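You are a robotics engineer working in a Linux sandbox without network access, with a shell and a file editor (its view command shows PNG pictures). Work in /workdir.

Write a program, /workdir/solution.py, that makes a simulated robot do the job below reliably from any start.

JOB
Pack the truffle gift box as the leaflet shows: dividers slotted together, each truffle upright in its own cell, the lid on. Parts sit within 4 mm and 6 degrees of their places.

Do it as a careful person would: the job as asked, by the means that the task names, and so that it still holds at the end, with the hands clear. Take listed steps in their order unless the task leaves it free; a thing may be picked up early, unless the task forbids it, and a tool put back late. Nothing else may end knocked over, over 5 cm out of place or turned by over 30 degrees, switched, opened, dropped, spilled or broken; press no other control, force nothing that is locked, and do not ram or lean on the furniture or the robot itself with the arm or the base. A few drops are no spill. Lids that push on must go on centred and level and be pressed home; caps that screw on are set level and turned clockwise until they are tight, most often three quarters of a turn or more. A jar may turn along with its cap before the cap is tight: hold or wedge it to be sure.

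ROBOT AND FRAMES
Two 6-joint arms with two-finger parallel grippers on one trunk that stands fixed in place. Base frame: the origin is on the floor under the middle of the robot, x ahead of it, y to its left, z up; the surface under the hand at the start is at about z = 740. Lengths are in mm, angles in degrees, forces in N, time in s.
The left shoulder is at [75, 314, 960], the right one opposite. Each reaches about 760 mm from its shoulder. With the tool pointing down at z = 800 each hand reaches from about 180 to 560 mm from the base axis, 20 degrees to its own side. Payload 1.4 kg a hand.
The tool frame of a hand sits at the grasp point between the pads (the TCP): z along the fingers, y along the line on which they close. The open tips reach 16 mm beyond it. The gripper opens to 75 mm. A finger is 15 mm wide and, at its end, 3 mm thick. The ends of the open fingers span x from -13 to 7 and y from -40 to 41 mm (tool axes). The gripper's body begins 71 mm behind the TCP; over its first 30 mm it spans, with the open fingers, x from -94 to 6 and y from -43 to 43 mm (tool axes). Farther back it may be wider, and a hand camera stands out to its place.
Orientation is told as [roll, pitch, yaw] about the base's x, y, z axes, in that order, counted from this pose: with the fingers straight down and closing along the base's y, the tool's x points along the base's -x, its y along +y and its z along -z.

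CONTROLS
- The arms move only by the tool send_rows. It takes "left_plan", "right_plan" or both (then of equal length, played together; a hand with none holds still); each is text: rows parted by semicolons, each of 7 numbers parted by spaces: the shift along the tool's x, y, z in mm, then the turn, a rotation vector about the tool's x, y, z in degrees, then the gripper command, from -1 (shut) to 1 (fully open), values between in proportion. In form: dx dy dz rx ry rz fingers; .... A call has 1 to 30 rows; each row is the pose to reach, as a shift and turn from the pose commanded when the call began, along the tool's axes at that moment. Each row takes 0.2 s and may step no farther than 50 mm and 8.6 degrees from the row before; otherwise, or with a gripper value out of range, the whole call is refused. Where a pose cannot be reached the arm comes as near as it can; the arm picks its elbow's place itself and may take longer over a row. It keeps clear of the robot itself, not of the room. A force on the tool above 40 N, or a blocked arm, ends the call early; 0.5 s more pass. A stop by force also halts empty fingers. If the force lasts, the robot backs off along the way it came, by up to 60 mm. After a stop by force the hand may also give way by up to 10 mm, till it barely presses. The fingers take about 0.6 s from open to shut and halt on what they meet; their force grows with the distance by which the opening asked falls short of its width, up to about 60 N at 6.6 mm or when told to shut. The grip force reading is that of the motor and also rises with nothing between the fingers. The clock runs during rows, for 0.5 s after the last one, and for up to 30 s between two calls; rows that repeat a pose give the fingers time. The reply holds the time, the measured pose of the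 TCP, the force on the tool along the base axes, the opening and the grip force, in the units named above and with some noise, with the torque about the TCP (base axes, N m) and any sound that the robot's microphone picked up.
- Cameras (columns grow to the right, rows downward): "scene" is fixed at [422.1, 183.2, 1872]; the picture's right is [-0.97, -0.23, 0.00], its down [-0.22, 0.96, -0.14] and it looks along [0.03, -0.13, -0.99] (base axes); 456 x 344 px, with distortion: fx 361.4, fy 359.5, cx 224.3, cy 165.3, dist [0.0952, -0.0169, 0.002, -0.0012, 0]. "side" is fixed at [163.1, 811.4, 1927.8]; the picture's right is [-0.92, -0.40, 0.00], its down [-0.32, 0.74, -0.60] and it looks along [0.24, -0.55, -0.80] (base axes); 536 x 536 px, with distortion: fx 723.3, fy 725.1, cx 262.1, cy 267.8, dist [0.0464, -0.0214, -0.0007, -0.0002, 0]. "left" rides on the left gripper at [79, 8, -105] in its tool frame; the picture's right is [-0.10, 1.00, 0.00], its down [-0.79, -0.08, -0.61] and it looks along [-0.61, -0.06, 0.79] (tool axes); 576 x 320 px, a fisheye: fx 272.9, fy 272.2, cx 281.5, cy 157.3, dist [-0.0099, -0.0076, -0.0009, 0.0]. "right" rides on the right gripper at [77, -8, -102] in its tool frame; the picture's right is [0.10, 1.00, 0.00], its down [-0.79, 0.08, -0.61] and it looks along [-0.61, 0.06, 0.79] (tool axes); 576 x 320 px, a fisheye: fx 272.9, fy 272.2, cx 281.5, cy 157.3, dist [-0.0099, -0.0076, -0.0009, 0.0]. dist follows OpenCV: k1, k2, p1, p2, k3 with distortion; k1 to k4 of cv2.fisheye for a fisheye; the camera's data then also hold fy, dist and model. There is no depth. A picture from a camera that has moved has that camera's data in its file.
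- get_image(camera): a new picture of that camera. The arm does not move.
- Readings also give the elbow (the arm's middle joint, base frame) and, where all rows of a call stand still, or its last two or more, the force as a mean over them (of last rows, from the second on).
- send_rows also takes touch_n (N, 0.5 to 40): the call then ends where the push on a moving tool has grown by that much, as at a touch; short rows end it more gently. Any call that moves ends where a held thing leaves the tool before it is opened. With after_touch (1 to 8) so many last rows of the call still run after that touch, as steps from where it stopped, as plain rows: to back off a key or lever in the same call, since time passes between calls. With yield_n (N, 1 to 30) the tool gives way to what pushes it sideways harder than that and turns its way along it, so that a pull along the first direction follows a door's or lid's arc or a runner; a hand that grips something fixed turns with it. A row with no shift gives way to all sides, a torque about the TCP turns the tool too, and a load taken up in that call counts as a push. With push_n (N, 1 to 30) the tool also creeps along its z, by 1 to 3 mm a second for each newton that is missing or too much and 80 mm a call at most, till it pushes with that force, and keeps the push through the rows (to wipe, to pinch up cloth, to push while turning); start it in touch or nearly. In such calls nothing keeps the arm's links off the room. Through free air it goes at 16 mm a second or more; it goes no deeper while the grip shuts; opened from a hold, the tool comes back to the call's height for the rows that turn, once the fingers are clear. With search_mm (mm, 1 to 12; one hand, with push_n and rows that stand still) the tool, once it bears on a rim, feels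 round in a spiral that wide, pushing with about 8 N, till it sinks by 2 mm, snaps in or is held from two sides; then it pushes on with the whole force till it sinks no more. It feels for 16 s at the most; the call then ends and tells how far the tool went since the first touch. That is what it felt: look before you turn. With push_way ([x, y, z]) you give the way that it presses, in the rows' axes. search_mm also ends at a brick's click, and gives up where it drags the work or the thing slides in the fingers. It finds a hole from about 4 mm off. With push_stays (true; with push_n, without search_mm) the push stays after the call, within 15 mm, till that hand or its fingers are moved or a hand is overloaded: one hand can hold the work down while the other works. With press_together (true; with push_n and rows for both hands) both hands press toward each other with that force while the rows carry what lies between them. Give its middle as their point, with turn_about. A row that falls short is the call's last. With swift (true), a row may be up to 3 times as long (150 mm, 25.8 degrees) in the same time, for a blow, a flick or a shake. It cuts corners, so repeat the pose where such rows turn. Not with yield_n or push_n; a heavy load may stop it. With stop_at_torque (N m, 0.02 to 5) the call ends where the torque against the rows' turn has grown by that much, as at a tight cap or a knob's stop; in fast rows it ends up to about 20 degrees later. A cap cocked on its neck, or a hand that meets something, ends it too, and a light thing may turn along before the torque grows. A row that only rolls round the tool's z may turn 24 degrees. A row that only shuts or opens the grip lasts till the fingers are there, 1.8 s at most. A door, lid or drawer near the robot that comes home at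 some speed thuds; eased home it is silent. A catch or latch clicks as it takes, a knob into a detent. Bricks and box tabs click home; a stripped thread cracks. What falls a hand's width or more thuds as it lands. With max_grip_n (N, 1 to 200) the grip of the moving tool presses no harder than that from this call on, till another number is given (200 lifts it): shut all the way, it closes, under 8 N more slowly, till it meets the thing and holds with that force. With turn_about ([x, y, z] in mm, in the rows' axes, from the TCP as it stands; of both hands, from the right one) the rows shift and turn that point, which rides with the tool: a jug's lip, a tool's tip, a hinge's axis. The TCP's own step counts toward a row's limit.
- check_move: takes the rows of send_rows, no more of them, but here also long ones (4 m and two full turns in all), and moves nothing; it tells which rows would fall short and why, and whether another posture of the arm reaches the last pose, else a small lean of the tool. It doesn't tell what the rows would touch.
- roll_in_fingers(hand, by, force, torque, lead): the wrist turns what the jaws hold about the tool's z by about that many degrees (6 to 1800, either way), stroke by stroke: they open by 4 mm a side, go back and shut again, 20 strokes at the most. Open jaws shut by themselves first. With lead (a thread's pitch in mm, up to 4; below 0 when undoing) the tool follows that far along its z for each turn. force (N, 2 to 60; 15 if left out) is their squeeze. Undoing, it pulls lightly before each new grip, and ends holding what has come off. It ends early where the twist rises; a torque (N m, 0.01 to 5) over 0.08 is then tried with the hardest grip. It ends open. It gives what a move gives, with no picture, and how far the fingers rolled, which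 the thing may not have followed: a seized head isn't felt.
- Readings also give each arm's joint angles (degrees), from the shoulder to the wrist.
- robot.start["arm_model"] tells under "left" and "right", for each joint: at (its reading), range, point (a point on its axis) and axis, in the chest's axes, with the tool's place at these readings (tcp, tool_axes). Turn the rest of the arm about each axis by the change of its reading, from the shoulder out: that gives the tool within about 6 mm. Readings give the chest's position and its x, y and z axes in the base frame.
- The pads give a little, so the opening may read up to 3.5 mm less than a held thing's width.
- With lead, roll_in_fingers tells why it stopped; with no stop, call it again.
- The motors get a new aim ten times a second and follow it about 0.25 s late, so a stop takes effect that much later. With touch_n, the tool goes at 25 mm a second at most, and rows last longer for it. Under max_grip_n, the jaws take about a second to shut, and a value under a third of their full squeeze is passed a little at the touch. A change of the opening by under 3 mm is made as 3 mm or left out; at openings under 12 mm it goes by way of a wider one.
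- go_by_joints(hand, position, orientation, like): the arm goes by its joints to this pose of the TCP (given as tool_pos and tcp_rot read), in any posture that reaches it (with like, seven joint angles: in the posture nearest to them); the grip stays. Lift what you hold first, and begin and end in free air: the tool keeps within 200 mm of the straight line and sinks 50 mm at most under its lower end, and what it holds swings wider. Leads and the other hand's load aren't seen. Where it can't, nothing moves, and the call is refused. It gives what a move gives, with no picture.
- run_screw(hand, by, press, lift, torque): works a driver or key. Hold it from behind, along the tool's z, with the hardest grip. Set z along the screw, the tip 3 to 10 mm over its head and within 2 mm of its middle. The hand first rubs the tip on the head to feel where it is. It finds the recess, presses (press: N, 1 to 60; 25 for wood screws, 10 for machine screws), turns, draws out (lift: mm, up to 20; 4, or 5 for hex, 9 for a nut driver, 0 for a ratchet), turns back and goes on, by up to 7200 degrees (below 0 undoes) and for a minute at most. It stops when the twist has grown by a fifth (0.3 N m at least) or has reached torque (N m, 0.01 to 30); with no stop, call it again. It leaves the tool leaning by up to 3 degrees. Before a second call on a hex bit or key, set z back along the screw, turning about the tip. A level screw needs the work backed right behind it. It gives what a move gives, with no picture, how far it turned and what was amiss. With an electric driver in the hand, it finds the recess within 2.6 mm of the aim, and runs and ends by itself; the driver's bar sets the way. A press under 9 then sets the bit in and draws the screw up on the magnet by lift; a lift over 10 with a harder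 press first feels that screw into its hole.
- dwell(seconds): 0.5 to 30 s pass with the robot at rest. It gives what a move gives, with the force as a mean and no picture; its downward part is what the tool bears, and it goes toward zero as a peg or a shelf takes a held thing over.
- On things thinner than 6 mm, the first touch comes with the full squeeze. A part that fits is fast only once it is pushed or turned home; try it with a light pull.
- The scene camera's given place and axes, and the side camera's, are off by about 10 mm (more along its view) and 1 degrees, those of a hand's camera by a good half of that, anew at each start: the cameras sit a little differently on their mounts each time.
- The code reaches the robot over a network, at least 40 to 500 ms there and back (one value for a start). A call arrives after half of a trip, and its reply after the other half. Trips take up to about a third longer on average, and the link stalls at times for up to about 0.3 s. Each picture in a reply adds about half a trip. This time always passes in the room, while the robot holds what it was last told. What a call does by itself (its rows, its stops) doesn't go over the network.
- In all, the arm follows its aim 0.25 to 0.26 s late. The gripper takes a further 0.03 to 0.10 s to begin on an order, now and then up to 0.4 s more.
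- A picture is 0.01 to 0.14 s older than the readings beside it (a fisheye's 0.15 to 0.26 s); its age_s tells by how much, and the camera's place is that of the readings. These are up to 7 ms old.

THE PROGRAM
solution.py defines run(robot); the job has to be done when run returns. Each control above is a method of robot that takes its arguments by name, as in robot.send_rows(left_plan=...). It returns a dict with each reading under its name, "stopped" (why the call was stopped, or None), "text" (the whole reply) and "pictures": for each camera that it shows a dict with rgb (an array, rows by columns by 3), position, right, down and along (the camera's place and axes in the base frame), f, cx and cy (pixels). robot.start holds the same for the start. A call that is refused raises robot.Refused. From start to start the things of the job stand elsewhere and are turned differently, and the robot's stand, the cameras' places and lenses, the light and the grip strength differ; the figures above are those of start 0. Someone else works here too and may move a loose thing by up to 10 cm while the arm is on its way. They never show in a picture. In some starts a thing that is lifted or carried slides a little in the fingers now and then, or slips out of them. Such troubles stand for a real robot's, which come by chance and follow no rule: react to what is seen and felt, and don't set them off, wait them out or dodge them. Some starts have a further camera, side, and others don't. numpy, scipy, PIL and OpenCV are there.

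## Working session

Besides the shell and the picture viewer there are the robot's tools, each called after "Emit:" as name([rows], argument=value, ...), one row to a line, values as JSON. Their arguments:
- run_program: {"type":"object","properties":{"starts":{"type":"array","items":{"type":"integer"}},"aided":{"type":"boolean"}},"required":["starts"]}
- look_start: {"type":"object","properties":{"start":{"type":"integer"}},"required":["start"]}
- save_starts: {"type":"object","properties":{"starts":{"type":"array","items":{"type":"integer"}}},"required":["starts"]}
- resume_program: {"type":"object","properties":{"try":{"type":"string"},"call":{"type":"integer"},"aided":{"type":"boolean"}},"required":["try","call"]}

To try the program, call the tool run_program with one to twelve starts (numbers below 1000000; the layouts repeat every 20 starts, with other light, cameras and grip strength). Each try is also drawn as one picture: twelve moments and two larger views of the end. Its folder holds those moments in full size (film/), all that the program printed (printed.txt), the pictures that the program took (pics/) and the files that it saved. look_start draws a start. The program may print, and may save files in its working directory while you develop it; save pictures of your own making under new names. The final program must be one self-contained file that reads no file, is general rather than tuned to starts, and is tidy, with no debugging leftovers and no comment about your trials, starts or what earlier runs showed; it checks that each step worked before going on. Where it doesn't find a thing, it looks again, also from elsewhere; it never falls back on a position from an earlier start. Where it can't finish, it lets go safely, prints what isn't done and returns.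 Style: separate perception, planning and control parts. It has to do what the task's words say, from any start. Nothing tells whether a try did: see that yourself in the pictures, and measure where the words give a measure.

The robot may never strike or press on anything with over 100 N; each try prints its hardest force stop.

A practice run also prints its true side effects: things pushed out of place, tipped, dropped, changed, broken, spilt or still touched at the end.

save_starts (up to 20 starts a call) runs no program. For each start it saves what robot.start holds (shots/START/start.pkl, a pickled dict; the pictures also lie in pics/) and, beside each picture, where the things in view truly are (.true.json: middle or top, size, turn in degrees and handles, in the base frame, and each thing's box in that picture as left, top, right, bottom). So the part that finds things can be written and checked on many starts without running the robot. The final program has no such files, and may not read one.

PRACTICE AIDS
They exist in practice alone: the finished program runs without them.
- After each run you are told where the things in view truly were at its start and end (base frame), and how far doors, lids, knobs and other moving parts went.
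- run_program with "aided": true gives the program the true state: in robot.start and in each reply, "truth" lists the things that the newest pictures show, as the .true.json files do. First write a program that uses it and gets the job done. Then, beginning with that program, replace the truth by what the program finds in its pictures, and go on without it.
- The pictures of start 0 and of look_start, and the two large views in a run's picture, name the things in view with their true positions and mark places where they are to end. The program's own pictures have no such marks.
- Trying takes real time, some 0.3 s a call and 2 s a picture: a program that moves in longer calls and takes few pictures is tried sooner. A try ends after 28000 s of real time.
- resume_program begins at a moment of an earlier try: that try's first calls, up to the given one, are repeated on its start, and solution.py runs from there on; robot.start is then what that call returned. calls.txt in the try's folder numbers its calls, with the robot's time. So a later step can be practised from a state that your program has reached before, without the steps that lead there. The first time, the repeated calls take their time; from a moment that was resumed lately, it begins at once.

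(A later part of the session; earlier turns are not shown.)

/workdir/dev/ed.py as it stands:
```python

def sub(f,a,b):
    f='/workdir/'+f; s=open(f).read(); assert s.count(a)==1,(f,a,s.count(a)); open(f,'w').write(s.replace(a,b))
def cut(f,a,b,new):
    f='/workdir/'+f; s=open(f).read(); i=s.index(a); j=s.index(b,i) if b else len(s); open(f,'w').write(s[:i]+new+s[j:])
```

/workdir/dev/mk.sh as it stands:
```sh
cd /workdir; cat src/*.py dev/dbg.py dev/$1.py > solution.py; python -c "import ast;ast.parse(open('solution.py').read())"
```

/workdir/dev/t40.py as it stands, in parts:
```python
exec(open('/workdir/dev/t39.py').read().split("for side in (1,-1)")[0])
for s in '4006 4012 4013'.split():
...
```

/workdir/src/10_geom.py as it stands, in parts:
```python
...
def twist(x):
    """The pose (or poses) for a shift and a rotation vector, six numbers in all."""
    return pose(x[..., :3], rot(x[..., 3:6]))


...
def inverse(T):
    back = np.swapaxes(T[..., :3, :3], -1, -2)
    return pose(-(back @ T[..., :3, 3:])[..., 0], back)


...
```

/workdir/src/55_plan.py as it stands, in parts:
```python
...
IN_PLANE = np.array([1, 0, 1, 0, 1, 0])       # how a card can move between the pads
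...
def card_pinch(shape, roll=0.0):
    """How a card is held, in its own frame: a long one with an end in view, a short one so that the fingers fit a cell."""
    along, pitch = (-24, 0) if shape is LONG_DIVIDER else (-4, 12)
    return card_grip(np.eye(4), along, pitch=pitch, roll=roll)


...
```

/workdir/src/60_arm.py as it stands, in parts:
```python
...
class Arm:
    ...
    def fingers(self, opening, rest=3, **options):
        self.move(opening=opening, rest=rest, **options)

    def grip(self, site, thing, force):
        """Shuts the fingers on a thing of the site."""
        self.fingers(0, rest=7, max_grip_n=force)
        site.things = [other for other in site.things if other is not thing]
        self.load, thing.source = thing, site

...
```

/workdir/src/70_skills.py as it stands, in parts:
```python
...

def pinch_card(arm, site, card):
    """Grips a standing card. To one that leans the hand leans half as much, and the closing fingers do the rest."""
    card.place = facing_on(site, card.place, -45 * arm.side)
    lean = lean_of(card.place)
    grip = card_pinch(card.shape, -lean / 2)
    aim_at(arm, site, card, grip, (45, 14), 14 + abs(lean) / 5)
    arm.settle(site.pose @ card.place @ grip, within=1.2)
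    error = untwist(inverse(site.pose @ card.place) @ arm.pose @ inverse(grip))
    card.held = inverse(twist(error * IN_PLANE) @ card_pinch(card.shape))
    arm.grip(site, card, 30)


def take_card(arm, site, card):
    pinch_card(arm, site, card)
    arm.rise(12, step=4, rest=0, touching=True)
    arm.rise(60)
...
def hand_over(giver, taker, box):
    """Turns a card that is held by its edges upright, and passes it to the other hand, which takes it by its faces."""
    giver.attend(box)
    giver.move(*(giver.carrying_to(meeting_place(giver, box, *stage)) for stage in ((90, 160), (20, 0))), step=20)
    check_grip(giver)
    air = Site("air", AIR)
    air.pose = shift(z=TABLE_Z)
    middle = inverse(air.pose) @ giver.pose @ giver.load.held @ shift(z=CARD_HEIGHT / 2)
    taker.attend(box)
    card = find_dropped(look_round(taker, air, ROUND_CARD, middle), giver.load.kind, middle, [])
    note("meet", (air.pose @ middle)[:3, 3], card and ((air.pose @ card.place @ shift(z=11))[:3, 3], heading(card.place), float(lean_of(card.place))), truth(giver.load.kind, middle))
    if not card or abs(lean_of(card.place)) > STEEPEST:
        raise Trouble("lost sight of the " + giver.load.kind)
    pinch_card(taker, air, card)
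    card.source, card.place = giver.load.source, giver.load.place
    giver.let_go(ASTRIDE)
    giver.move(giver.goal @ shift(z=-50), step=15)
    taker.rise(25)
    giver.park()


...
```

```bash
cd /workdir && for s in 4006 4012 4013; do echo == $s; n=$(grep -n "sought" runs/057_start$s/notes.txt | head -1 | cut -d: -f1); sed -n "$n,\$p" runs/057_start$s/notes.txt | grep -v "^.*dropped \|look " | cut -c1-190 | head -42; done | head -110
```

```text
== 4006
 252  507 sought [ 485.65 -208.89  755.56] 88.79 -89.32 [(489, -209, 756, -91, 90)]
 252  507 edges [np.float64(2.6), np.float64(-0.6), np.float64(2.7), np.float64(-1.8), np.float64(1.8), np.float64(-1.4), np.float64(1.9), np.float64(-2.6)]
 253  512 move right [ 485.13 -160.57  812.52] [-1.6   1.32 -0.76  0.36  0.22  0.71] [ 4.9 -0.2 -1.6] 33.90 None
 254  513 locate right right tray 0.96 [-0.74  3.24  0.46 -0.94 -0.31  0.04]
 255  514 move right [ 484.57 -158.38  783.65] [-0.55  1.    2.36  0.14 -0.04  0.27] [-0.4  0.4  1.6] 33.90 None
 256  515 locate right right tray 0.94 [ 0.49  0.96  0.15 -0.2   0.21  0.17]
 257  517 move right [ 485.07 -158.18  764.86] [-0.22  0.46  1.58  0.36  0.23  0.12] [-3.6 -0.9  2.9] 33.90 None
 258  518 move right [ 485.47 -158.28  765.15] [0.18 0.36 0.34 0.36 0.13 0.13] [-4.3 -1.2  0.2] 33.90 None
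 259  522 move right [ 485.97 -159.28  765.16] [ 0.68 -0.64  0.34  0.15 -0.17 -0.26] [1.4 0.2 1.4] 21.80 None
 260  523 move right [ 485.37 -159.48  775.19] [ 0.08 -0.84 -1.66  0.05  0.04 -0.27] [ 3.   1.7 -1.2] 21.80 None
 261  525 move right [ 484.76 -159.58  832.69] [-0.52 -0.94 -2.16  0.06  0.14 -0.18] [ 0.3  1.4 -2.3] 21.80 None
 262  532 move right [394.64 -48.52 835.96] [ 1.13  0.33  0.06 -0.48 -0.13 -0.69] [-3.4 -3.7  0. ] 21.80 None
 263  539 move right [446.41 102.59 840.21] [ 0.2  -1.43  0.49 -0.76  0.03 -0.39] [-1.6 -2.5  2.5] 21.80 None
 264  542 move left [432.7  176.86 934.33] [-1.79 -0.39  0.89 -0.12 -0.14  0.01] [ 1.7 -1.2  0.6] 74.90 None
 265  543 locate left air 0.00 [0. 0. 0. 0. 0. 0.]
 266  545 move left [381.02 156.63 932.37] [-0.68 -0.38 -0.96 -0.3   0.5  -0.63] [ 4.  -1.2  1.4] 74.90 None
 267  546 locate left air 0.00 [0. 0. 0. 0. 0. 0.]
 268  548 move left [402.56 103.74 935.16] [ 0.56 -0.43  1.66 -0.17 -0.33 -0.14] [-4.4  1.9 -1.5] 74.90 None
 269  548 locate left air 0.00 [0. 0. 0. 0. 0. 0.]
 269  551 meet [418.26 140.73 835.39] (array([424.56, 149.39, 831.27]), np.float64(-39.52232057565408), -15.945413666974133) [(419, 140, 834, 142, 21)]
 270  555 move left [422.32 155.48 894.83] [ 0.04 -0.03  0.93  0.38 -0.14  0.37] [-0.8 -1.3  1. ] 17.60 None
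 271  556 locate left air 0.00 [0. 0. 0. 0. 0. 0.]
 271  556 fit short divider 0.93 [-0.25  1.64 -0.15 -3.92]
 272  558 move left [422.24 156.96 864.47] [-0.83  0.02  2.07  0.25  0.14  0.28] [-0.3  0.1  0.7] 17.60 None
 273  558 locate left air 0.00 [0. 0. 0. 0. 0. 0.]
 273  559 fit short divider 0.87 [ 0.02 -0.8  -0.1  -3.37]
 274  560 move left [422.24 156.07 849.27] [-0.39 -0.3   0.56 -0.21  0.03  0.14] [0.5 0.  2. ] 17.60 None
 275  563 move left [422.04 157.83 847.54] [-0.39  1.65 -1.32  0.75 -0.02  0.05] [ 0.   0.2 -1.2] 1.60 stopped in row 2 (right hand): the held thing left the tool; the commanded pose is now 
 275  563 TROUBLE place a short divider the left arm was stopped: stopped in row 2 (right hand): the held thing left the tool; the commanded pose is now the measured one
 276  564 move left [421.93 157.73 847.54] [-0.1 -0.1  0.   0.   0.  -0.1] [-0.2  0.   0. ] 15.60 None
 277  565 move left [281.03 310.75 869.24] [ 1.    0.67 -0.82 -0.28 -0.16 -0.08] [ 0.2 -0.8  0.5] 15.60 None
 278  569 move right [ 281.58 -309.2   862.78] [ 1.64  0.77 -7.01  0.98 -1.27  0.36] [-3.3  0.3 -0.4] 0.00 None
 279  570 TROUBLE place a short divider the short divider isn't in the fingers
 280  571 move left [280.92 310.75 869.21] [ 0.4   0.34 -0.41 -0.13  0.02 -0.04] [-0.5 -0.4  0.7] 15.60 None
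 281  572 move right [ 280.48 -308.39  863.05] [-1.1   0.8   0.3   0.3   0.1  -0.19] [ 3.  -0.4 -0.3] 16.00 None
== 4012
 255  484 sought [ 468.93 -137.49  749.66] 35.86 82.99 [(464, -140, 748, -145, 97)]
 255  484 edges [np.float64(-0.2), np.float64(-0.9)]
 256  486 move right [ 499.93 -109.93  804.59] [-3.13  2.02 -2.75  0.19  0.2   0.48] [ 6.7  2.7 -1.5] 33.50 None
 257  487 locate right right tray 0.88 [ 0.63  1.12  0.18 -0.63 -0.1   0.23]
 258  488 move right [ 503.26 -110.02  777.86] [0.04 1.07 2.52 0.2  0.13 0.08] [-2.2 -0.3  1.2] 33.50 None
 259  489 locate right right tray 0.80 [-0.84  0.36 -0.14  0.9  -0.15 -0.33]
 260  490 move right [ 502.26 -111.02  761.06] [-0.49 -0.48  3.74  0.06 -0.05 -0.06] [2.7 1.4 5.2] 33.50 None
 261  491 move right [ 502.77 -111.22  761.57] [ 0.01 -0.68  0.5   0.12 -0.13 -0.06] [-2.1 -0.9  0.9] 33.80 None
 262  495 move right [ 503.17 -110.82  761.78] [ 0.41 -0.28  0.7   0.21  0.07 -0.03] [0.9 0.1 0.6] 21.60 None
 263  497 move right [ 502.07 -111.62  769.77] [-0.69 -1.08 -3.3   0.03  0.31 -0.13] [ 0.2 -0.1 -3. ] 21.60 None
 264  500 move right [ 502.47 -111.12  828.98] [-0.29 -0.58 -2.1   0.15  0.15  0.07] [ 4.5  1.5 -1. ] 21.60 None
 265  508 move right [444.5  103.18 839.26] [ 0.91 -2.67  0.74 -0.77 -0.03 -0.54] [-2.8 -1.2  2. ] 21.60 None
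 266  511 move left [434.16 174.26 936.82] [-1.44 -0.38  3.24  0.05 -0.55  0.32] [-3.8  1.2 -1.7] 74.60 None
 267  512 locate left air 0.00 [0. 0. 0. 0. 0. 0.]
 268  514 move left [378.27 153.87 933.38] [-4.43 -0.73 -0.19 -0.44  0.54 -0.85] [ 3.1 -1.8  0.9] 74.60 None
 269  515 locate left air 0.00 [0. 0. 0. 0. 0. 0.]
 270  517 move left [402.97 100.76 934.16] [ 0.23 -0.93  0.58 -0.22 -0.08 -0.45] [-4.1  2.  -1.6] 74.60 None
 271  518 locate left air 0.00 [0. 0. 0. 0. 0. 0.]
 271  520 meet [419.17 138.17 835.58] (array([422.01, 134.94, 826.34]), np.float64(-43.92204013165726), -12.311437621637381) [(421, 136, 832, 137, 20)]
 272  524 move left [418.97 142.36 887.73] [ 0.02  0.9  -1.02  0.24  0.23  0.5 ] [ 4.1 -1.7  0. ] 16.10 None
 273  525 locate left air 0.00 [0. 0. 0. 0. 0. 0.]
 273  525 fit short divider 0.94 [ 1.44  2.16 -0.38 -6.82]
 274  526 move left [420.17 142.16 859.93] [-1.31  0.16  2.62  0.17 -0.14  0.71] [-0.3 -0.4  2.1] 16.10 None
 275  527 locate left air 0.00 [0. 0. 0. 0. 0. 0.]
 275  527 fit short divider 0.81 [-0.22 -0.62  0.1  -6.38]
 276  528 move left [420.77 141.56 844.83] [-0.12 -0.15  1.39  0.3  -0.14 -0.06] [-0.9 -0.1  2. ] 16.10 None
 277  529 move left [421.87 142.36 843.43] [ 0.98  0.65 -0.01 -0.13 -0.04 -0.15] [-1.4  0.2  1.6] 16.10 None
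 278  532 move left [422.66 143.16 842.53] [ 1.29  1.12 -0.91  0.43 -0.05  0.01] [-0.3 -0.1  0.2] 1.80 stopped in row 2 (right hand): the held thing left the tool; the commanded pose is now 
 278  532 TROUBLE place a short divider the left arm was stopped: stopped in row 2 (right hand): the held thing left the tool; the commanded pose is now the measured one
 279  533 move left [422.66 143.26 842.63] [0.  0.1 0.1 0.  0.  0. ] [-0.3  0.   0.4] 15.60 None
 280  535 move left [282.3  309.49 869.2 ] [ 2.29 -0.51 -0.79 -0.17 -0.04 -0.2 ] [ 2.1  0.1 -0.8] 15.60 None
 281  537 move right [ 284.41 -311.13  864.96] [ 4.32 -1.11 -5.15  1.02 -0.98 -0.11] [-2.2 -0.1  0.1] 0.00 None
 282  538 TROUBLE place a short divider the short divider isn't in the fingers
 283  539 move left [282.2  309.49 869.2 ] [ 1.05 -0.26 -0.4  -0.09 -0.02  0.  ] [ 2.2  0.5 -0.3] 15.60 None
 284  540 move right [ 284.52 -311.33  864.96] [ 0.1 -0.2  0.  -0.   0.1 -0.1] [-3.1  0.3 -0.6] 16.10 None
== 4013
 248  474 sought [ 508.55 -220.43  756.73] 63.39 85.71 [(506, -215, 757, -116, 85)]
 248  474 edges [3.5, 0.5, 3.3, 0.3]
 249  476 move right [ 487.56 -258.38  823.82] [-0.71  1.55  0.06  0.5   0.07  0.03] [-6.3 -1.5  0.5] 33.40 None
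 250  477 locate right right tray 0.96 [-1.19  0.2   0.11 -0.22  0.14  0.62]
 251  478 move right [ 487.06 -259.77  793.68] [ 0.02  0.14  1.91  0.2  -0.19  0.04] [ 0.2 -0.3  0.7] 33.40 None
 252  479 locate right right tray 0.91 [-0.18 -0.74  0.04 -1.43  0.25  0.2 ]
 253  481 move right [ 487.33 -259.86  774.32] [ 0.52  0.86  0.59 -0.04  0.14  0.1 ] [ 0.1 -0.4  2.6] 33.40 None
 254  482 move right [ 487.24 -260.57  774.11] [ 0.42  0.16 -0.18 -0.    0.23 -0.01] [0.  0.6 1.1] 33.40 None
 255  485 move right [ 487.44 -260.88  774.02] [ 0.62 -0.14 -0.28 -0.04  0.14  0.  ] [-0.4  0.1 -0.1] 21.70 None
 256  487 move right [ 487.34 -261.28  782.7 ] [ 0.52 -0.54 -3.58 -0.09  0.27 -0.01] [ 0.3  0.6 -1.2] 21.70 None
 257  490 move right [ 486.94 -261.08  840.8 ] [ 0.12 -0.34 -3.48 -0.09  0.27 -0.01] [ 1.   0.2 -2.1] 21.70 None
 258  499 move right [441.58 101.64 838.75] [-0.33 -0.74 -1.12 -0.38  0.31 -0.05] [-1.1 -2.5  2.3] 21.70 None
 259  500 move right [441.58 101.64 838.75] [-0.33 -0.74 -1.12 -0.38  0.31 -0.05] [-2.  -2.6  2.1] 21.70 None
 260  504 move left [428.84 176.17 933.42] [-0.49  0.63  1.34 -0.22 -0.39  0.29] [-4.5  2.6 -1.1] 74.90 None
 261  505 locate left air 0.00 [0. 0. 0. 0. 0. 0.]
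 262  507 move left [374.63 156.08 931.11] [-1.7   0.33 -1.04 -0.11  0.4  -0.23] [ 1.5 -1.  -0.5] 74.90 None
 263  508 locate left air 0.00 [0. 0. 0. 0. 0. 0.]
 264  510 move left [396.54 102.26 933.34] [ 0.41 -0.51  1.26 -0.04 -0.15 -0.18] [-4.   2.1 -0.2] 74.90 None
 265  511 locate left air 0.00 [0. 0. 0. 0. 0. 0.]
 265  513 meet [412.72 139.16 834.1 ] (array([411.59, 138.93, 827.76]), np.float64(-38.224020810990936), -18.330649453082103) [(409, 143, 832, -38, 21)]
 266  517 move left [407.97 146.88 889.18] [-0.98  1.03 -0.87  0.38  0.28  0.58] [ 3.5 -0.5 -0.5] 17.90 None
 267  517 locate left air 0.00 [0. 0. 0. 0. 0. 0.]
 267  518 fit short divider 0.87 [ 0.77  0.18 -0.06 -2.05]
 268  519 move left [409.46 145.68 859.18] [-0.2   0.17  0.18 -0.13  0.05  0.18] [-1.4 -0.1 -0.2] 17.90 None
 269  520 locate left air 0.00 [0. 0. 0. 0. 0. 0.]
 269  520 fit short divider 0.85 [ 0.12 -0.6  -0.16 -1.96]
 270  521 move left [410.06 145.39 846.47] [ 0.65  0.38  1.3  -0.08 -0.05  0.05] [0.  0.4 1. ] 17.90 None
 271  522 move left [409.15 144.9  845.47] [-0.25 -0.12  0.3  -0.08 -0.05 -0.05] [-0.7  0.   2. ] 17.90 None
 272  525 move left [409.87 148.07 843.61] [ 0.57  3.14 -1.65  0.81 -0.01  0.02] [ 0.6 -0.3  0.5] 1.50 stopped in row 2 (right hand): the held thing left the tool; the commanded pose is now 
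 272  525 TROUBLE place a short divider the left arm was stopped: stopped in row 2 (right hand): the held thing left the tool; the commanded pose is now the measured one
 273  526 move left [410.87 147.67 844.12] [ 1.   -0.4   0.5  -0.14 -0.03  0.08] [-3.5  1.3 -0.7] 15.60 None
 274  528 move left [280.93 309.34 868.36] [ 0.92 -0.65 -1.69 -0.58 -0.07 -0.23] [ 3.1  0.5 -0.6] 15.60 None
 275  532 move right [ 282.43 -309.23  865.65] [ 2.41  0.78 -4.47  0.5  -0.94  0.32] [-3.1 -0.6 -0.9] 0.00 None
 276  532 TROUBLE place a short divider the short divider isn't in the fingers
 277  533 move left [280.73 309.24 868.36] [ 0.26 -0.42 -0.84 -0.29 -0.03 -0.12] [ 1.5 -0.1 -0.8] 15.60 None
 278  534 move right [ 281.54 -309.76  865.47] [ 0.3  -0.11 -2.43  0.35 -0.67 -0.04] [ 2.1 -0.6 -0.6] 16.00 None
```

```bash
cd /workdir && grep -rh "left the tool" runs/05[3-6]*/printed.txt | sort | uniq -c | head -5; python - <<'EOF'
import sys; sys.path.insert(0,'/workdir/dev')
from ed import *
sub('src/70_skills.py','''def pinch_card(arm, site, card):
    """Grips a standing card. To one that leans the hand leans half as much, and the closing fingers do the rest."""''',
'''def straddle_card(arm, site, card):
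    """Sets the open fingers astride a card's top. If it leans, the hand leans half as much, and their closing does the rest."""''')
sub('src/70_skills.py','''    card.held = inverse(twist(error * IN_PLANE) @ card_pinch(card.shape))
    arm.grip(site, card, 30)


def take_card(arm, site, card):
    pinch_card(arm, site, card)
''','''    card.held = inverse(twist(error * IN_PLANE) @ card_pinch(card.shape))


def take_card(arm, site, card):
    straddle_card(arm, site, card)
    arm.grip(site, card, 30)
''')
sub('src/70_skills.py','''    pinch_card(taker, air, card)
''','''    straddle_card(taker, air, card)
    with suppress(Trouble):   # the card may turn out of the giver's light grip, which is told as a loss
        taker.fingers(0, rest=7, max_grip_n=30)
    taker.grip(air, card, 30)
''')
sub('src/70_skills.py','''    """Sets the open fingers astride a card's top. If it leans, the hand leans half as much, and their closing does the rest."""''',
'''    """Sets the fingers astride a card's top. If it leans, they lean half as much, and their closing does the rest."""''')
EOF
sh dev/mk.sh e22
```

```text
      1 Trouble (place a short divider): the right arm was stopped: stopped in row 14 (right hand): the held thing left the tool; the commanded pose is now the measured one
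      1 Trouble (put the lid on): the right arm was stopped: stopped in row 4 (right hand): the held thing left the tool; the commanded pose is now the measured one
```

Emit:
run_program(starts=[4006,4012,4013,4103,4105,4108,4111,4116,4117,4119], aided=true)

```text
start 4006: the program ran to its end; ended at 457 s after 295 calls; force stops 0; side effects: none; picture: runs/058_start4006/film.png
truly, at the start (base frame, mm): gift box middle [566.0, -10.0, 759.0], turned -113.0 degrees; long divider middle [658.0, 350.0, 759.0], turned -90.0 degrees; long divider middle [698.0, 350.0, 759.0], turned -90.0 degrees; short divider middle [448.0, -275.0, 759.0], turned -90.0 degrees; short divider middle [483.0, -275.0, 759.0], turned -90.0 degrees; short divider middle [518.0, -275.0, 759.0], turned -90.0 degrees; carob truffle middle [468.0, 437.0, 763.0], turned -90.0 degrees; carob truffle middle [468.0, 379.0, 763.0], turned -90.0 degrees; carob truffle middle [468.0, 321.0, 763.0], turned -90.0 degrees; carob truffle middle [468.0, 263.0, 763.0], turned -90.0 degrees; coconut truffle middle [528.0, 437.0, 763.0], turned -90.0 degrees; coconut truffle middle [528.0, 379.0, 763.0], turned -90.0 degrees; coconut truffle middle [528.0, 321.0, 763.0], turned -90.0 degrees; coconut truffle middle [528.0, 263.0, 763.0], turned -90.0 degrees; raspberry truffle middle [588.0, 437.0, 763.0], turned -90.0 degrees; raspberry truffle middle [588.0, 379.0, 763.0], turned -90.0 degrees
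truly, at the end (base frame, mm): gift box middle [407.0, 8.0, 759.0], turned -88.0 degrees; long divider middle [386.0, 7.0, 756.0], turned -88.0 degrees; long divider middle [428.0, 8.0, 756.0], turned -88.0 degrees; short divider middle [407.0, 8.0, 756.0], turned -178.0 degrees; short divider middle [406.0, 50.0, 756.0], turned -178.0 degrees; short divider middle [409.0, -35.0, 756.0], turned -178.0 degrees; carob truffle middle [331.0, 438.0, 763.0], turned -92.0 degrees; carob truffle middle [329.0, 381.0, 763.0], turned -92.0 degrees; carob truffle middle [327.0, 323.0, 763.0], turned -92.0 degrees; carob truffle middle [326.0, 265.0, 763.0], turned -92.0 degrees; coconut truffle middle [391.0, 437.0, 763.0], turned -92.0 degrees; coconut truffle middle [389.0, 379.0, 763.0], turned -92.0 degrees; coconut truffle middle [387.0, 321.0, 763.0], turned -92.0 degrees; coconut truffle middle [386.0, 263.0, 763.0], turned -92.0 degrees; raspberry truffle middle [451.0, 435.0, 763.0], turned -92.0 degrees; raspberry truffle middle [449.0, 377.0, 763.0], turned -92.0 degrees
case {'kind': np.str_('short divider'), 'share': 0.2956272094816157, 'skip': 2}
dropped at row 3 9 [ 464.39 -151.76  843.85] [(387, 7, 756, -87, 0), (429, 9, 756, -87, 0), (409, 8, 756, -177, 0), (407, 50, 756, -177, 0), (495, -214, 759, -99, 0)]
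Trouble (place a short divider): practice drop
undone []

start 4012: the program ran to its end; ended at 492 s after 336 calls; force stops 0; side effects: none; picture: runs/058_start4012/film.png
truly, at the start (base frame, mm): gift box middle [570.0, 30.0, 759.0], turned -72.0 degrees; long divider middle [658.0, 350.0, 759.0], turned -90.0 degrees; long divider middle [698.0, 350.0, 759.0], turned -90.0 degrees; short divider middle [448.0, -275.0, 759.0], turned -90.0 degrees; short divider middle [483.0, -275.0, 759.0], turned -90.0 degrees; short divider middle [518.0, -275.0, 759.0], turned -90.0 degrees; carob truffle middle [468.0, 437.0, 763.0], turned -90.0 degrees; carob truffle middle [468.0, 379.0, 763.0], turned -90.0 degrees; carob truffle middle [468.0, 321.0, 763.0], turned -90.0 degrees; carob truffle middle [468.0, 263.0, 763.0], turned -90.0 degrees; coconut truffle middle [528.0, 437.0, 763.0], turned -90.0 degrees; coconut truffle middle [528.0, 379.0, 763.0], turned -90.0 degrees; coconut truffle middle [528.0, 321.0, 763.0], turned -90.0 degrees; coconut truffle middle [528.0, 263.0, 763.0], turned -90.0 degrees; raspberry truffle middle [588.0, 437.0, 763.0], turned -90.0 degrees; raspberry truffle middle [588.0, 379.0, 763.0], turned -90.0 degrees
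truly, at the end (base frame, mm): gift box middle [413.0, 15.0, 759.0], turned -87.0 degrees; long divider middle [435.0, 17.0, 756.0], turned -87.0 degrees; long divider middle [393.0, 14.0, 756.0], turned -87.0 degrees; short divider middle [414.0, 16.0, 756.0], turned -177.0 degrees; short divider middle [415.0, -27.0, 756.0], turned -178.0 degrees; short divider middle [412.0, 58.0, 756.0], turned -177.0 degrees; carob truffle middle [330.0, 437.0, 763.0], turned -93.0 degrees; carob truffle middle [327.0, 379.0, 763.0], turned -93.0 degrees; carob truffle middle [325.0, 321.0, 763.0], turned -92.0 degrees; carob truffle middle [322.0, 263.0, 763.0], turned -92.0 degrees; coconut truffle middle [390.0, 434.0, 763.0], turned -93.0 degrees; coconut truffle middle [387.0, 376.0, 763.0], turned -93.0 degrees; coconut truffle middle [385.0, 318.0, 763.0], turned -92.0 degrees; coconut truffle middle [382.0, 260.0, 763.0], turned -92.0 degrees; raspberry truffle middle [450.0, 431.0, 763.0], turned -93.0 degrees; raspberry truffle middle [447.0, 373.0, 763.0], turned -93.0 degrees
case {'kind': np.str_('short divider'), 'share': 0.43380926877772874, 'skip': 2}
dropped at row 10 23 [ 481.98 -162.54  843.51] [(435, 16, 756, -87, 0), (392, 14, 756, -87, 0), (414, 16, 756, -177, 0), (415, -27, 756, -178, 0), (477, -180, 753, -128, 94)]
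Trouble (place a short divider): practice drop
undone []

start 4013: the program ran to its end; ended at 475 s after 314 calls; force stops 0; side effects: none; picture: runs/058_start4013/film.png
truly, at the start (base frame, mm): gift box middle [558.0, 17.0, 759.0], turned -55.0 degrees; long divider middle [658.0, 350.0, 759.0], turned -90.0 degrees; long divider middle [698.0, 350.0, 759.0], turned -90.0 degrees; short divider middle [448.0, -275.0, 759.0], turned -90.0 degrees; short divider middle [483.0, -275.0, 759.0], turned -90.0 degrees; short divider middle [518.0, -275.0, 759.0], turned -90.0 degrees; carob truffle middle [468.0, 437.0, 763.0], turned -90.0 degrees; carob truffle middle [468.0, 379.0, 763.0], turned -90.0 degrees; carob truffle middle [468.0, 321.0, 763.0], turned -90.0 degrees; carob truffle middle [468.0, 263.0, 763.0], turned -90.0 degrees; coconut truffle middle [528.0, 437.0, 763.0], turned -90.0 degrees; coconut truffle middle [528.0, 379.0, 763.0], turned -90.0 degrees; coconut truffle middle [528.0, 321.0, 763.0], turned -90.0 degrees; coconut truffle middle [528.0, 263.0, 763.0], turned -90.0 degrees; raspberry truffle middle [588.0, 437.0, 763.0], turned -90.0 degrees; raspberry truffle middle [588.0, 379.0, 763.0], turned -90.0 degrees
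truly, at the end (base frame, mm): gift box middle [406.0, 21.0, 759.0], turned -88.0 degrees; long divider middle [427.0, 21.0, 756.0], turned -88.0 degrees; long divider middle [385.0, 20.0, 756.0], turned -88.0 degrees; short divider middle [406.0, 21.0, 756.0], turned -178.0 degrees; short divider middle [407.0, -22.0, 756.0], turned -179.0 degrees; short divider middle [405.0, 63.0, 756.0], turned 2.0 degrees; carob truffle middle [344.0, 437.0, 763.0], turned -92.0 degrees; carob truffle middle [342.0, 379.0, 763.0], turned -92.0 degrees; carob truffle middle [341.0, 321.0, 763.0], turned -91.0 degrees; carob truffle middle [339.0, 263.0, 763.0], turned -91.0 degrees; coconut truffle middle [404.0, 435.0, 763.0], turned -92.0 degrees; coconut truffle middle [402.0, 377.0, 763.0], turned -92.0 degrees; coconut truffle middle [401.0, 319.0, 763.0], turned -91.0 degrees; coconut truffle middle [399.0, 261.0, 763.0], turned -91.0 degrees; raspberry truffle middle [464.0, 433.0, 763.0], turned -92.0 degrees; raspberry truffle middle [462.0, 375.0, 763.0], turned -92.0 degrees
case {'kind': np.str_('short divider'), 'share': 0.2528868631804134, 'skip': 2}
dropped at row 6 23 [ 484.05 -181.02  847.08] [(427, 21, 756, -88, 0), (385, 20, 756, -88, 0), (406, 21, 756, -178, 0), (407, -22, 756, -179, 0), (500, -216, 757, -116, 87)]
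Trouble (place a short divider): practice drop
undone []

start 4103: the program ran to its end; ended at 509 s after 294 calls; force stops 0; side effects: none; picture: runs/058_start4103/film.png
truly, at the start (base frame, mm): gift box middle [548.0, 41.0, 759.0], turned -105.0 degrees; long divider middle [658.0, 350.0, 759.0], turned -90.0 degrees; long divider middle [698.0, 350.0, 759.0], turned -90.0 degrees; short divider middle [448.0, -275.0, 759.0], turned -90.0 degrees; short divider middle [483.0, -275.0, 759.0], turned -90.0 degrees; short divider middle [518.0, -275.0, 759.0], turned -90.0 degrees; carob truffle middle [468.0, 437.0, 763.0], turned -90.0 degrees; carob truffle middle [468.0, 379.0, 763.0], turned -90.0 degrees; carob truffle middle [468.0, 321.0, 763.0], turned -90.0 degrees; carob truffle middle [468.0, 263.0, 763.0], turned -90.0 degrees; coconut truffle middle [528.0, 437.0, 763.0], turned -90.0 degrees; coconut truffle middle [528.0, 379.0, 763.0], turned -90.0 degrees; coconut truffle middle [528.0, 321.0, 763.0], turned -90.0 degrees; coconut truffle middle [528.0, 263.0, 763.0], turned -90.0 degrees; raspberry truffle middle [588.0, 437.0, 763.0], turned -90.0 degrees; raspberry truffle middle [588.0, 379.0, 763.0], turned -90.0 degrees
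truly, at the end (base frame, mm): gift box middle [407.0, 15.0, 759.0], turned -88.0 degrees; long divider middle [387.0, 14.0, 756.0], turned -88.0 degrees; long divider middle [429.0, 16.0, 756.0], turned -88.0 degrees; short divider middle [408.0, 15.0, 756.0], turned -178.0 degrees; short divider middle [407.0, 57.0, 756.0], turned -178.0 degrees; short divider middle [457.0, -145.0, 749.0], turned -109.0 degrees; carob truffle middle [344.0, 438.0, 763.0], turned -92.0 degrees; carob truffle middle [342.0, 380.0, 763.0], turned -92.0 degrees; carob truffle middle [341.0, 322.0, 763.0], turned -91.0 degrees; carob truffle middle [339.0, 264.0, 763.0], turned -91.0 degrees; coconut truffle middle [404.0, 437.0, 763.0], turned -92.0 degrees; coconut truffle middle [402.0, 379.0, 763.0], turned -92.0 degrees; coconut truffle middle [400.0, 321.0, 763.0], turned -91.0 degrees; coconut truffle middle [399.0, 263.0, 763.0], turned -91.0 degrees; raspberry truffle middle [464.0, 435.0, 763.0], turned -92.0 degrees; raspberry truffle middle [462.0, 377.0, 763.0], turned -92.0 degrees
case {'kind': np.str_('short divider'), 'share': 0.571308656308088, 'skip': 2}
dropped at row 5 9 [441.84 -83.56 847.4 ] [(387, 14, 756, -88, 0), (429, 16, 756, -88, 0), (408, 15, 756, -178, 0), (407, 58, 756, -178, 0), (457, -145, 749, -109, 92)]
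Trouble (place a short divider): practice drop
Trouble (place a short divider): the short divider isn't in the fingers
Trouble (place a short divider): the short divider isn't in the fingers
undone ['place a short divider']

start 4105: the program ran to its end; ended at 536 s after 328 calls; force stops 0; side effects: none; picture: runs/058_start4105/film.png
truly, at the start (base frame, mm): gift box middle [584.0, 2.0, 759.0], turned -65.0 degrees; long divider middle [649.0, 358.0, 759.0], turned -90.0 degrees; long divider middle [689.0, 358.0, 759.0], turned -90.0 degrees; short divider middle [448.0, -275.0, 759.0], turned -90.0 degrees; short divider middle [483.0, -275.0, 759.0], turned -90.0 degrees; short divider middle [518.0, -275.0, 759.0], turned -90.0 degrees; carob truffle middle [459.0, 446.0, 763.0], turned -90.0 degrees; carob truffle middle [459.0, 388.0, 763.0], turned -90.0 degrees; carob truffle middle [458.0, 330.0, 763.0], turned -90.0 degrees; carob truffle middle [458.0, 272.0, 763.0], turned -90.0 degrees; coconut truffle middle [519.0, 445.0, 763.0], turned -90.0 degrees; coconut truffle middle [519.0, 387.0, 763.0], turned -90.0 degrees; coconut truffle middle [518.0, 329.0, 763.0], turned -90.0 degrees; coconut truffle middle [518.0, 271.0, 763.0], turned -90.0 degrees; raspberry truffle middle [579.0, 445.0, 763.0], turned -90.0 degrees; raspberry truffle middle [579.0, 387.0, 763.0], turned -90.0 degrees
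truly, at the end (base frame, mm): gift box middle [406.0, 13.0, 759.0], turned -90.0 degrees; long divider middle [427.0, 12.0, 756.0], turned -90.0 degrees; long divider middle [385.0, 12.0, 756.0], turned -90.0 degrees; short divider middle [407.0, 13.0, 756.0], turned 180.0 degrees; short divider middle [406.0, -31.0, 756.0], turned 179.0 degrees; short divider middle [406.0, 55.0, 756.0], turned -180.0 degrees; carob truffle middle [339.0, 443.0, 763.0], turned -92.0 degrees; carob truffle middle [337.0, 385.0, 763.0], turned -92.0 degrees; carob truffle middle [335.0, 327.0, 763.0], turned -92.0 degrees; carob truffle middle [333.0, 269.0, 763.0], turned -92.0 degrees; coconut truffle middle [399.0, 441.0, 763.0], turned -92.0 degrees; coconut truffle middle [397.0, 383.0, 763.0], turned -92.0 degrees; coconut truffle middle [395.0, 325.0, 763.0], turned -92.0 degrees; coconut truffle middle [393.0, 267.0, 763.0], turned -92.0 degrees; raspberry truffle middle [458.0, 439.0, 763.0], turned -92.0 degrees; raspberry truffle middle [456.0, 381.0, 763.0], turned -92.0 degrees
case {'kind': np.str_('short divider'), 'share': 0.367311822380092, 'skip': 2}
dropped at row 3 8 [396.93  -3.76 841.46] [(427, 12, 756, -90, 0), (385, 12, 756, -90, 0), (406, 13, 756, 180, 3), (406, -21, 767, -172, 0), (518, -275, 759, -90, 0)]
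Trouble (place a short divider): practice drop
undone []

start 4108: the program ran to its end; ended at 451 s after 296 calls; force stops 0; side effects: none; picture: runs/058_start4108/film.png
truly, at the start (base frame, mm): gift box middle [546.0, 52.0, 759.0], turned -80.0 degrees; long divider middle [653.0, 345.0, 759.0], turned -92.0 degrees; long divider middle [693.0, 344.0, 759.0], turned -92.0 degrees; short divider middle [448.0, -275.0, 759.0], turned -90.0 degrees; short divider middle [483.0, -275.0, 759.0], turned -90.0 degrees; short divider middle [518.0, -275.0, 759.0], turned -90.0 degrees; carob truffle middle [466.0, 438.0, 763.0], turned -92.0 degrees; carob truffle middle [464.0, 380.0, 763.0], turned -92.0 degrees; carob truffle middle [462.0, 322.0, 763.0], turned -92.0 degrees; carob truffle middle [461.0, 264.0, 763.0], turned -92.0 degrees; coconut truffle middle [526.0, 436.0, 763.0], turned -92.0 degrees; coconut truffle middle [524.0, 378.0, 763.0], turned -92.0 degrees; coconut truffle middle [522.0, 320.0, 763.0], turned -92.0 degrees; coconut truffle middle [521.0, 262.0, 763.0], turned -92.0 degrees; raspberry truffle middle [586.0, 434.0, 763.0], turned -92.0 degrees; raspberry truffle middle [584.0, 376.0, 763.0], turned -92.0 degrees
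truly, at the end (base frame, mm): gift box middle [403.0, 22.0, 759.0], turned -92.0 degrees; long divider middle [425.0, 22.0, 756.0], turned -92.0 degrees; long divider middle [382.0, 23.0, 756.0], turned -92.0 degrees; short divider middle [404.0, 22.0, 756.0], turned 177.0 degrees; short divider middle [402.0, -20.0, 756.0], turned 177.0 degrees; short divider middle [406.0, 65.0, 756.0], turned 178.0 degrees; carob truffle middle [337.0, 438.0, 763.0], turned -95.0 degrees; carob truffle middle [332.0, 380.0, 763.0], turned -95.0 degrees; carob truffle middle [328.0, 323.0, 763.0], turned -94.0 degrees; carob truffle middle [323.0, 265.0, 763.0], turned -95.0 degrees; coconut truffle middle [397.0, 433.0, 763.0], turned -95.0 degrees; coconut truffle middle [392.0, 375.0, 763.0], turned -95.0 degrees; coconut truffle middle [387.0, 318.0, 763.0], turned -95.0 degrees; coconut truffle middle [383.0, 260.0, 763.0], turned -95.0 degrees; raspberry truffle middle [457.0, 428.0, 763.0], turned -95.0 degrees; raspberry truffle middle [452.0, 370.0, 763.0], turned -95.0 degrees
case {'kind': np.str_('long divider'), 'share': 0.5571402244425752, 'skip': 1}
dropped at row 6 11 [439.2  149.3  845.13] [(423, 21, 756, -92, 0), (475, 188, 757, -83, 4), (448, -275, 759, -90, 0), (483, -275, 759, -90, 0), (518, -275, 759, -90, 0)]
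Trouble (place a long divider): practice drop
undone []

start 4111: the program ran to its end; ended at 606 s after 311 calls; force stops 0; side effects: none; picture: runs/058_start4111/film.png
truly, at the start (base frame, mm): gift box middle [564.0, -16.0, 759.0], turned -63.0 degrees; long divider middle [658.0, 350.0, 759.0], turned -90.0 degrees; long divider middle [698.0, 350.0, 759.0], turned -90.0 degrees; short divider middle [448.0, -275.0, 759.0], turned -90.0 degrees; short divider middle [483.0, -275.0, 759.0], turned -90.0 degrees; short divider middle [518.0, -275.0, 759.0], turned -90.0 degrees; carob truffle middle [468.0, 437.0, 763.0], turned -90.0 degrees; carob truffle middle [468.0, 379.0, 763.0], turned -90.0 degrees; carob truffle middle [468.0, 321.0, 763.0], turned -90.0 degrees; carob truffle middle [468.0, 263.0, 763.0], turned -90.0 degrees; coconut truffle middle [528.0, 437.0, 763.0], turned -90.0 degrees; coconut truffle middle [528.0, 379.0, 763.0], turned -90.0 degrees; coconut truffle middle [528.0, 321.0, 763.0], turned -90.0 degrees; coconut truffle middle [528.0, 263.0, 763.0], turned -90.0 degrees; raspberry truffle middle [588.0, 437.0, 763.0], turned -90.0 degrees; raspberry truffle middle [588.0, 379.0, 763.0], turned -90.0 degrees
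truly, at the end (base frame, mm): gift box middle [407.0, 19.0, 759.0], turned -88.0 degrees; long divider middle [429.0, 20.0, 756.0], turned -88.0 degrees; long divider middle [386.0, 18.0, 756.0], turned 92.0 degrees; short divider middle [408.0, 19.0, 756.0], turned -178.0 degrees; short divider middle [409.0, -23.0, 756.0], turned -178.0 degrees; short divider middle [406.0, 61.0, 756.0], turned -178.0 degrees; carob truffle middle [344.0, 439.0, 763.0], turned -92.0 degrees; carob truffle middle [342.0, 381.0, 763.0], turned -92.0 degrees; carob truffle middle [341.0, 322.0, 763.0], turned -91.0 degrees; carob truffle middle [340.0, 264.0, 763.0], turned -91.0 degrees; coconut truffle middle [404.0, 437.0, 763.0], turned -92.0 degrees; coconut truffle middle [402.0, 379.0, 763.0], turned -92.0 degrees; coconut truffle middle [401.0, 321.0, 763.0], turned -91.0 degrees; coconut truffle middle [400.0, 263.0, 763.0], turned -91.0 degrees; raspberry truffle middle [464.0, 435.0, 763.0], turned -92.0 degrees; raspberry truffle middle [462.0, 377.0, 763.0], turned -92.0 degrees
case {'kind': np.str_('long divider'), 'share': 0.5492849165824443, 'skip': 1}
dropped at row 7 12 [437.53 149.72 845.18] [(428, 19, 756, -88, 0), (482, 191, 747, -91, 90), (448, -275, 759, -90, 0), (483, -275, 759, -90, 0), (518, -275, 759, -90, 0)]
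Trouble (place a long divider): practice drop
undone []

start 4116: the program ran to its end; ended at 459 s after 292 calls; force stops 0; side effects: none; picture: runs/058_start4116/film.png
truly, at the start (base frame, mm): gift box middle [552.0, -4.0, 759.0], turned -70.0 degrees; long divider middle [658.0, 350.0, 759.0], turned -90.0 degrees; long divider middle [698.0, 350.0, 759.0], turned -90.0 degrees; short divider middle [448.0, -275.0, 759.0], turned -90.0 degrees; short divider middle [483.0, -275.0, 759.0], turned -90.0 degrees; short divider middle [518.0, -275.0, 759.0], turned -90.0 degrees; carob truffle middle [468.0, 437.0, 763.0], turned -90.0 degrees; carob truffle middle [468.0, 379.0, 763.0], turned -90.0 degrees; carob truffle middle [468.0, 321.0, 763.0], turned -90.0 degrees; carob truffle middle [468.0, 263.0, 763.0], turned -90.0 degrees; coconut truffle middle [528.0, 437.0, 763.0], turned -90.0 degrees; coconut truffle middle [528.0, 379.0, 763.0], turned -90.0 degrees; coconut truffle middle [528.0, 321.0, 763.0], turned -90.0 degrees; coconut truffle middle [528.0, 263.0, 763.0], turned -90.0 degrees; raspberry truffle middle [588.0, 437.0, 763.0], turned -90.0 degrees; raspberry truffle middle [588.0, 379.0, 763.0], turned -90.0 degrees
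truly, at the end (base frame, mm): gift box middle [408.0, 16.0, 759.0], turned -88.0 degrees; long divider middle [429.0, 18.0, 756.0], turned -88.0 degrees; long divider middle [387.0, 16.0, 756.0], turned -88.0 degrees; short divider middle [408.0, 17.0, 756.0], turned -178.0 degrees; short divider middle [410.0, -26.0, 756.0], turned -178.0 degrees; short divider middle [406.0, 59.0, 756.0], turned -178.0 degrees; carob truffle middle [346.0, 437.0, 763.0], turned -92.0 degrees; carob truffle middle [344.0, 379.0, 763.0], turned -92.0 degrees; carob truffle middle [342.0, 321.0, 763.0], turned -92.0 degrees; carob truffle middle [340.0, 263.0, 763.0], turned -92.0 degrees; coconut truffle middle [406.0, 435.0, 763.0], turned -92.0 degrees; coconut truffle middle [404.0, 377.0, 763.0], turned -92.0 degrees; coconut truffle middle [402.0, 319.0, 763.0], turned -92.0 degrees; coconut truffle middle [400.0, 261.0, 763.0], turned -92.0 degrees; raspberry truffle middle [465.0, 433.0, 763.0], turned -92.0 degrees; raspberry truffle middle [463.0, 375.0, 763.0], turned -92.0 degrees
case {'kind': np.str_('long divider'), 'share': 0.3593061222451903, 'skip': 1}
dropped at row 4 12 [498.48 232.01 843.14] [(429, 16, 756, -88, 0), (526, 256, 765, -85, 9), (448, -275, 759, -90, 0), (483, -275, 759, -90, 0), (518, -275, 759, -90, 0)]
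Trouble (place a long divider): practice drop
undone []

start 4117: the program ran to its end; ended at 532 s after 288 calls; force stops 0; side effects: none; picture: runs/058_start4117/film.png
truly, at the start (base frame, mm): gift box middle [552.0, -11.0, 759.0], turned -89.0 degrees; long divider middle [658.0, 350.0, 759.0], turned -90.0 degrees; long divider middle [698.0, 350.0, 759.0], turned -90.0 degrees; short divider middle [448.0, -275.0, 759.0], turned -90.0 degrees; short divider middle [483.0, -275.0, 759.0], turned -90.0 degrees; short divider middle [518.0, -275.0, 759.0], turned -90.0 degrees; carob truffle middle [468.0, 437.0, 763.0], turned -90.0 degrees; carob truffle middle [468.0, 379.0, 763.0], turned -90.0 degrees; carob truffle middle [468.0, 321.0, 763.0], turned -90.0 degrees; carob truffle middle [468.0, 263.0, 763.0], turned -90.0 degrees; coconut truffle middle [528.0, 437.0, 763.0], turned -90.0 degrees; coconut truffle middle [528.0, 379.0, 763.0], turned -90.0 degrees; coconut truffle middle [528.0, 321.0, 763.0], turned -90.0 degrees; coconut truffle middle [528.0, 263.0, 763.0], turned -90.0 degrees; raspberry truffle middle [588.0, 437.0, 763.0], turned -90.0 degrees; raspberry truffle middle [588.0, 379.0, 763.0], turned -90.0 degrees
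truly, at the end (base frame, mm): gift box middle [403.0, 16.0, 759.0], turned -89.0 degrees; long divider middle [424.0, 17.0, 756.0], turned -89.0 degrees; long divider middle [382.0, 16.0, 756.0], turned -89.0 degrees; short divider middle [404.0, 17.0, 756.0], turned -179.0 degrees; short divider middle [403.0, -26.0, 756.0], turned -180.0 degrees; short divider middle [403.0, 59.0, 756.0], turned -179.0 degrees; carob truffle middle [343.0, 438.0, 763.0], turned -92.0 degrees; carob truffle middle [341.0, 380.0, 763.0], turned -92.0 degrees; carob truffle middle [340.0, 322.0, 763.0], turned -91.0 degrees; carob truffle middle [338.0, 264.0, 763.0], turned -91.0 degrees; coconut truffle middle [403.0, 436.0, 763.0], turned -92.0 degrees; coconut truffle middle [401.0, 378.0, 763.0], turned -92.0 degrees; coconut truffle middle [400.0, 320.0, 763.0], turned -91.0 degrees; coconut truffle middle [398.0, 262.0, 763.0], turned -91.0 degrees; raspberry truffle middle [463.0, 434.0, 763.0], turned -92.0 degrees; raspberry truffle middle [461.0, 376.0, 763.0], turned -92.0 degrees
case {'kind': np.str_('long divider'), 'share': 0.38022901680332677, 'skip': 1}
dropped at row 5 12 [474.82 208.93 844.5 ] [(424, 15, 756, -89, 0), (516, 247, 759, -85, 0), (448, -275, 759, -90, 0), (483, -275, 759, -90, 0), (518, -275, 759, -90, 0)]
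Trouble (place a long divider): practice drop
undone []

start 4119: the program ran to its end; ended at 451 s after 307 calls; force stops 0; side effects: none; picture: runs/058_start4119/film.png
truly, at the start (base frame, mm): gift box middle [556.0, 1.0, 759.0], turned -103.0 degrees; long divider middle [656.0, 344.0, 759.0], turned -90.0 degrees; long divider middle [696.0, 345.0, 759.0], turned -90.0 degrees; short divider middle [448.0, -275.0, 759.0], turned -90.0 degrees; short divider middle [483.0, -275.0, 759.0], turned -90.0 degrees; short divider middle [518.0, -275.0, 759.0], turned -90.0 degrees; carob truffle middle [466.0, 430.0, 763.0], turned -90.0 degrees; carob truffle middle [466.0, 372.0, 763.0], turned -90.0 degrees; carob truffle middle [467.0, 314.0, 763.0], turned -90.0 degrees; carob truffle middle [467.0, 256.0, 763.0], turned -90.0 degrees; coconut truffle middle [526.0, 430.0, 763.0], turned -90.0 degrees; coconut truffle middle [526.0, 372.0, 763.0], turned -90.0 degrees; coconut truffle middle [527.0, 314.0, 763.0], turned -90.0 degrees; coconut truffle middle [527.0, 256.0, 763.0], turned -90.0 degrees; raspberry truffle middle [586.0, 431.0, 763.0], turned -90.0 degrees; raspberry truffle middle [586.0, 373.0, 763.0], turned -90.0 degrees
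truly, at the end (base frame, mm): gift box middle [405.0, 19.0, 759.0], turned -88.0 degrees; long divider middle [384.0, 18.0, 756.0], turned -88.0 degrees; long divider middle [426.0, 19.0, 756.0], turned -88.0 degrees; short divider middle [405.0, 19.0, 756.0], turned -178.0 degrees; short divider middle [403.0, 61.0, 756.0], turned -179.0 degrees; short divider middle [406.0, -24.0, 756.0], turned -178.0 degrees; carob truffle middle [326.0, 426.0, 763.0], turned -92.0 degrees; carob truffle middle [324.0, 368.0, 763.0], turned -92.0 degrees; carob truffle middle [322.0, 310.0, 763.0], turned -92.0 degrees; carob truffle middle [321.0, 252.0, 763.0], turned -92.0 degrees; coconut truffle middle [386.0, 424.0, 763.0], turned -92.0 degrees; coconut truffle middle [384.0, 366.0, 763.0], turned -92.0 degrees; coconut truffle middle [382.0, 308.0, 763.0], turned -92.0 degrees; coconut truffle middle [380.0, 250.0, 763.0], turned -92.0 degrees; raspberry truffle middle [446.0, 422.0, 763.0], turned -92.0 degrees; raspberry truffle middle [444.0, 364.0, 763.0], turned -92.0 degrees
case {'kind': np.str_('short divider'), 'share': 0.2533439247421814, 'skip': 2}
dropped at row 3 10 [ 469.91 -157.89  842.75] [(384, 18, 756, -88, 0), (426, 19, 756, -88, 0), (405, 19, 756, -178, 0), (403, 60, 756, -178, 0), (494, -208, 759, -98, 10)]
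Trouble (place a short divider): practice drop
undone []
```

```bash
cd /workdir && s=4103; n=$(grep -n "sought" runs/058_start$s/notes.txt | head -1 | cut -d: -f1); sed -n "$((n-9)),\$p" runs/058_start$s/notes.txt | cut -c1-170 | sed -n 1,24p; grep "sought" runs/058_start$s/notes.txt; ls runs/058_start$s/pics | tail -22 | tr '\n' ' '
```

```text
 251  546 locate right right tray 0.94 [-2.66 -0.97 -0.24 -0.98  0.28  0.14]
 251  547 dropped -90 0.76 1.00 [-126.22  130.74    8.14] 71.24 87.48
 251  548 dropped -60 0.76 1.00 [-126.22  130.74    8.14] 71.24 87.50
 251  548 dropped -30 0.76 1.00 [-126.22  130.74    8.14] 71.24 87.52
 251  548 dropped 0 0.45 0.52 [-130.14  133.19   -2.02] 71.11 -30.98
 251  549 dropped 30 0.76 1.00 [-126.22  130.74    8.13] 71.24 87.46
 251  550 dropped 60 0.76 1.00 [-126.22  130.74    8.14] 71.24 87.47
 251  550 notches 16.72
 251  550 notches 614.59
 251  550 sought [ 454.99 -143.37  748.14] 70.32 87.48 [(457, -145, 749, -109, 92)]
 251  550 edges [np.float64(-3.7), np.float64(-6.9), np.float64(-4.2), np.float64(-7.2)]
 252  553 move right [469.98 -98.   805.02] [-0.59  1.03 -0.67  0.25 -0.1   0.09] [ 5.9  4.6 -1.4] 33.90 None
 253  555 locate right right tray 0.95 [-0.43  0.99  0.41 -1.06  0.1   0.33]
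 254  557 move right [468.9 -97.9 779.4] [ 0.01  0.92  5.67 -0.31  0.14  0.01] [3.6 1.7 7. ] 33.50 None
 255  558 locate right right tray 0.95 [ 0.44  2.23  0.23  0.56 -0.08 -0.18]
 256  561 move right [ 466.9  -101.29  774.49] [-1.73 -4.27 18.72 -0.96  0.15  0.08] [ 2.5  1.6 27.5] 33.50 None
 257  563 move right [ 469.09 -100.29  778.86] [ 0.47 -3.27  4.35 -0.61 -0.39  0.02] [-1.9 -0.9  6.4] 33.50 None
 258  568 move right [467.7  -99.59 774.46] [-0.93 -2.57 -0.05 -0.42  0.18  0.16] [-4.2 -2.7  0.5] 0.00 None
 259  569 move right [468.4  -98.7  781.95] [-0.23 -1.67 -4.55 -0.33  0.15  0.16] [ 0.2 -0.1 -2.3] 0.00 None
 260  571 move right [469.7  -97.1  841.44] [ 1.07 -0.07 -3.05 -0.17 -0.01  0.37] [-1.8 -1.1 -1.8] 0.00 None
 260  571 TROUBLE place a short divider the short divider isn't in the fingers
 261  572 move right [468.7  -97.2  840.95] [-0.47 -0.13 -2.03 -0.27  0.06  0.28] [ 5.5  3.1 -1.5] 16.00 None
 262  574 move right [ 277.56 -311.47  868.3 ] [-2.43 -1.48 -1.71 -0.23  0.11  0.13] [ 3.5 -0.6  0. ] 16.00 None
 264  583 move left [342.61  64.97 852.76] [-2.83 -1.64  2.76 -0.05  0.06  0.26] [ 0.2 -0.6  1.1] 74.90 None
 251  550 sought [ 454.99 -143.37  748.14] 70.32 87.48 [(457, -145, 749, -109, 92)]
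 282  615 sought [ 454.6  -143.45  748.11] 70.43 86.67 [(457, -145, 749, -109, 92)]
302_left.json 302_left.png 304_left.json 304_left.png 306_left.json 306_left.png 309_right.json 309_right.png 311_right.json 311_right.png 314_right.json 314_right.png 316_right.json 316_right.png 318_right.json 318_right.png 320_right.json 320_right.png 322_right.json 322_right.png 324_right.json 324_right.png 
```

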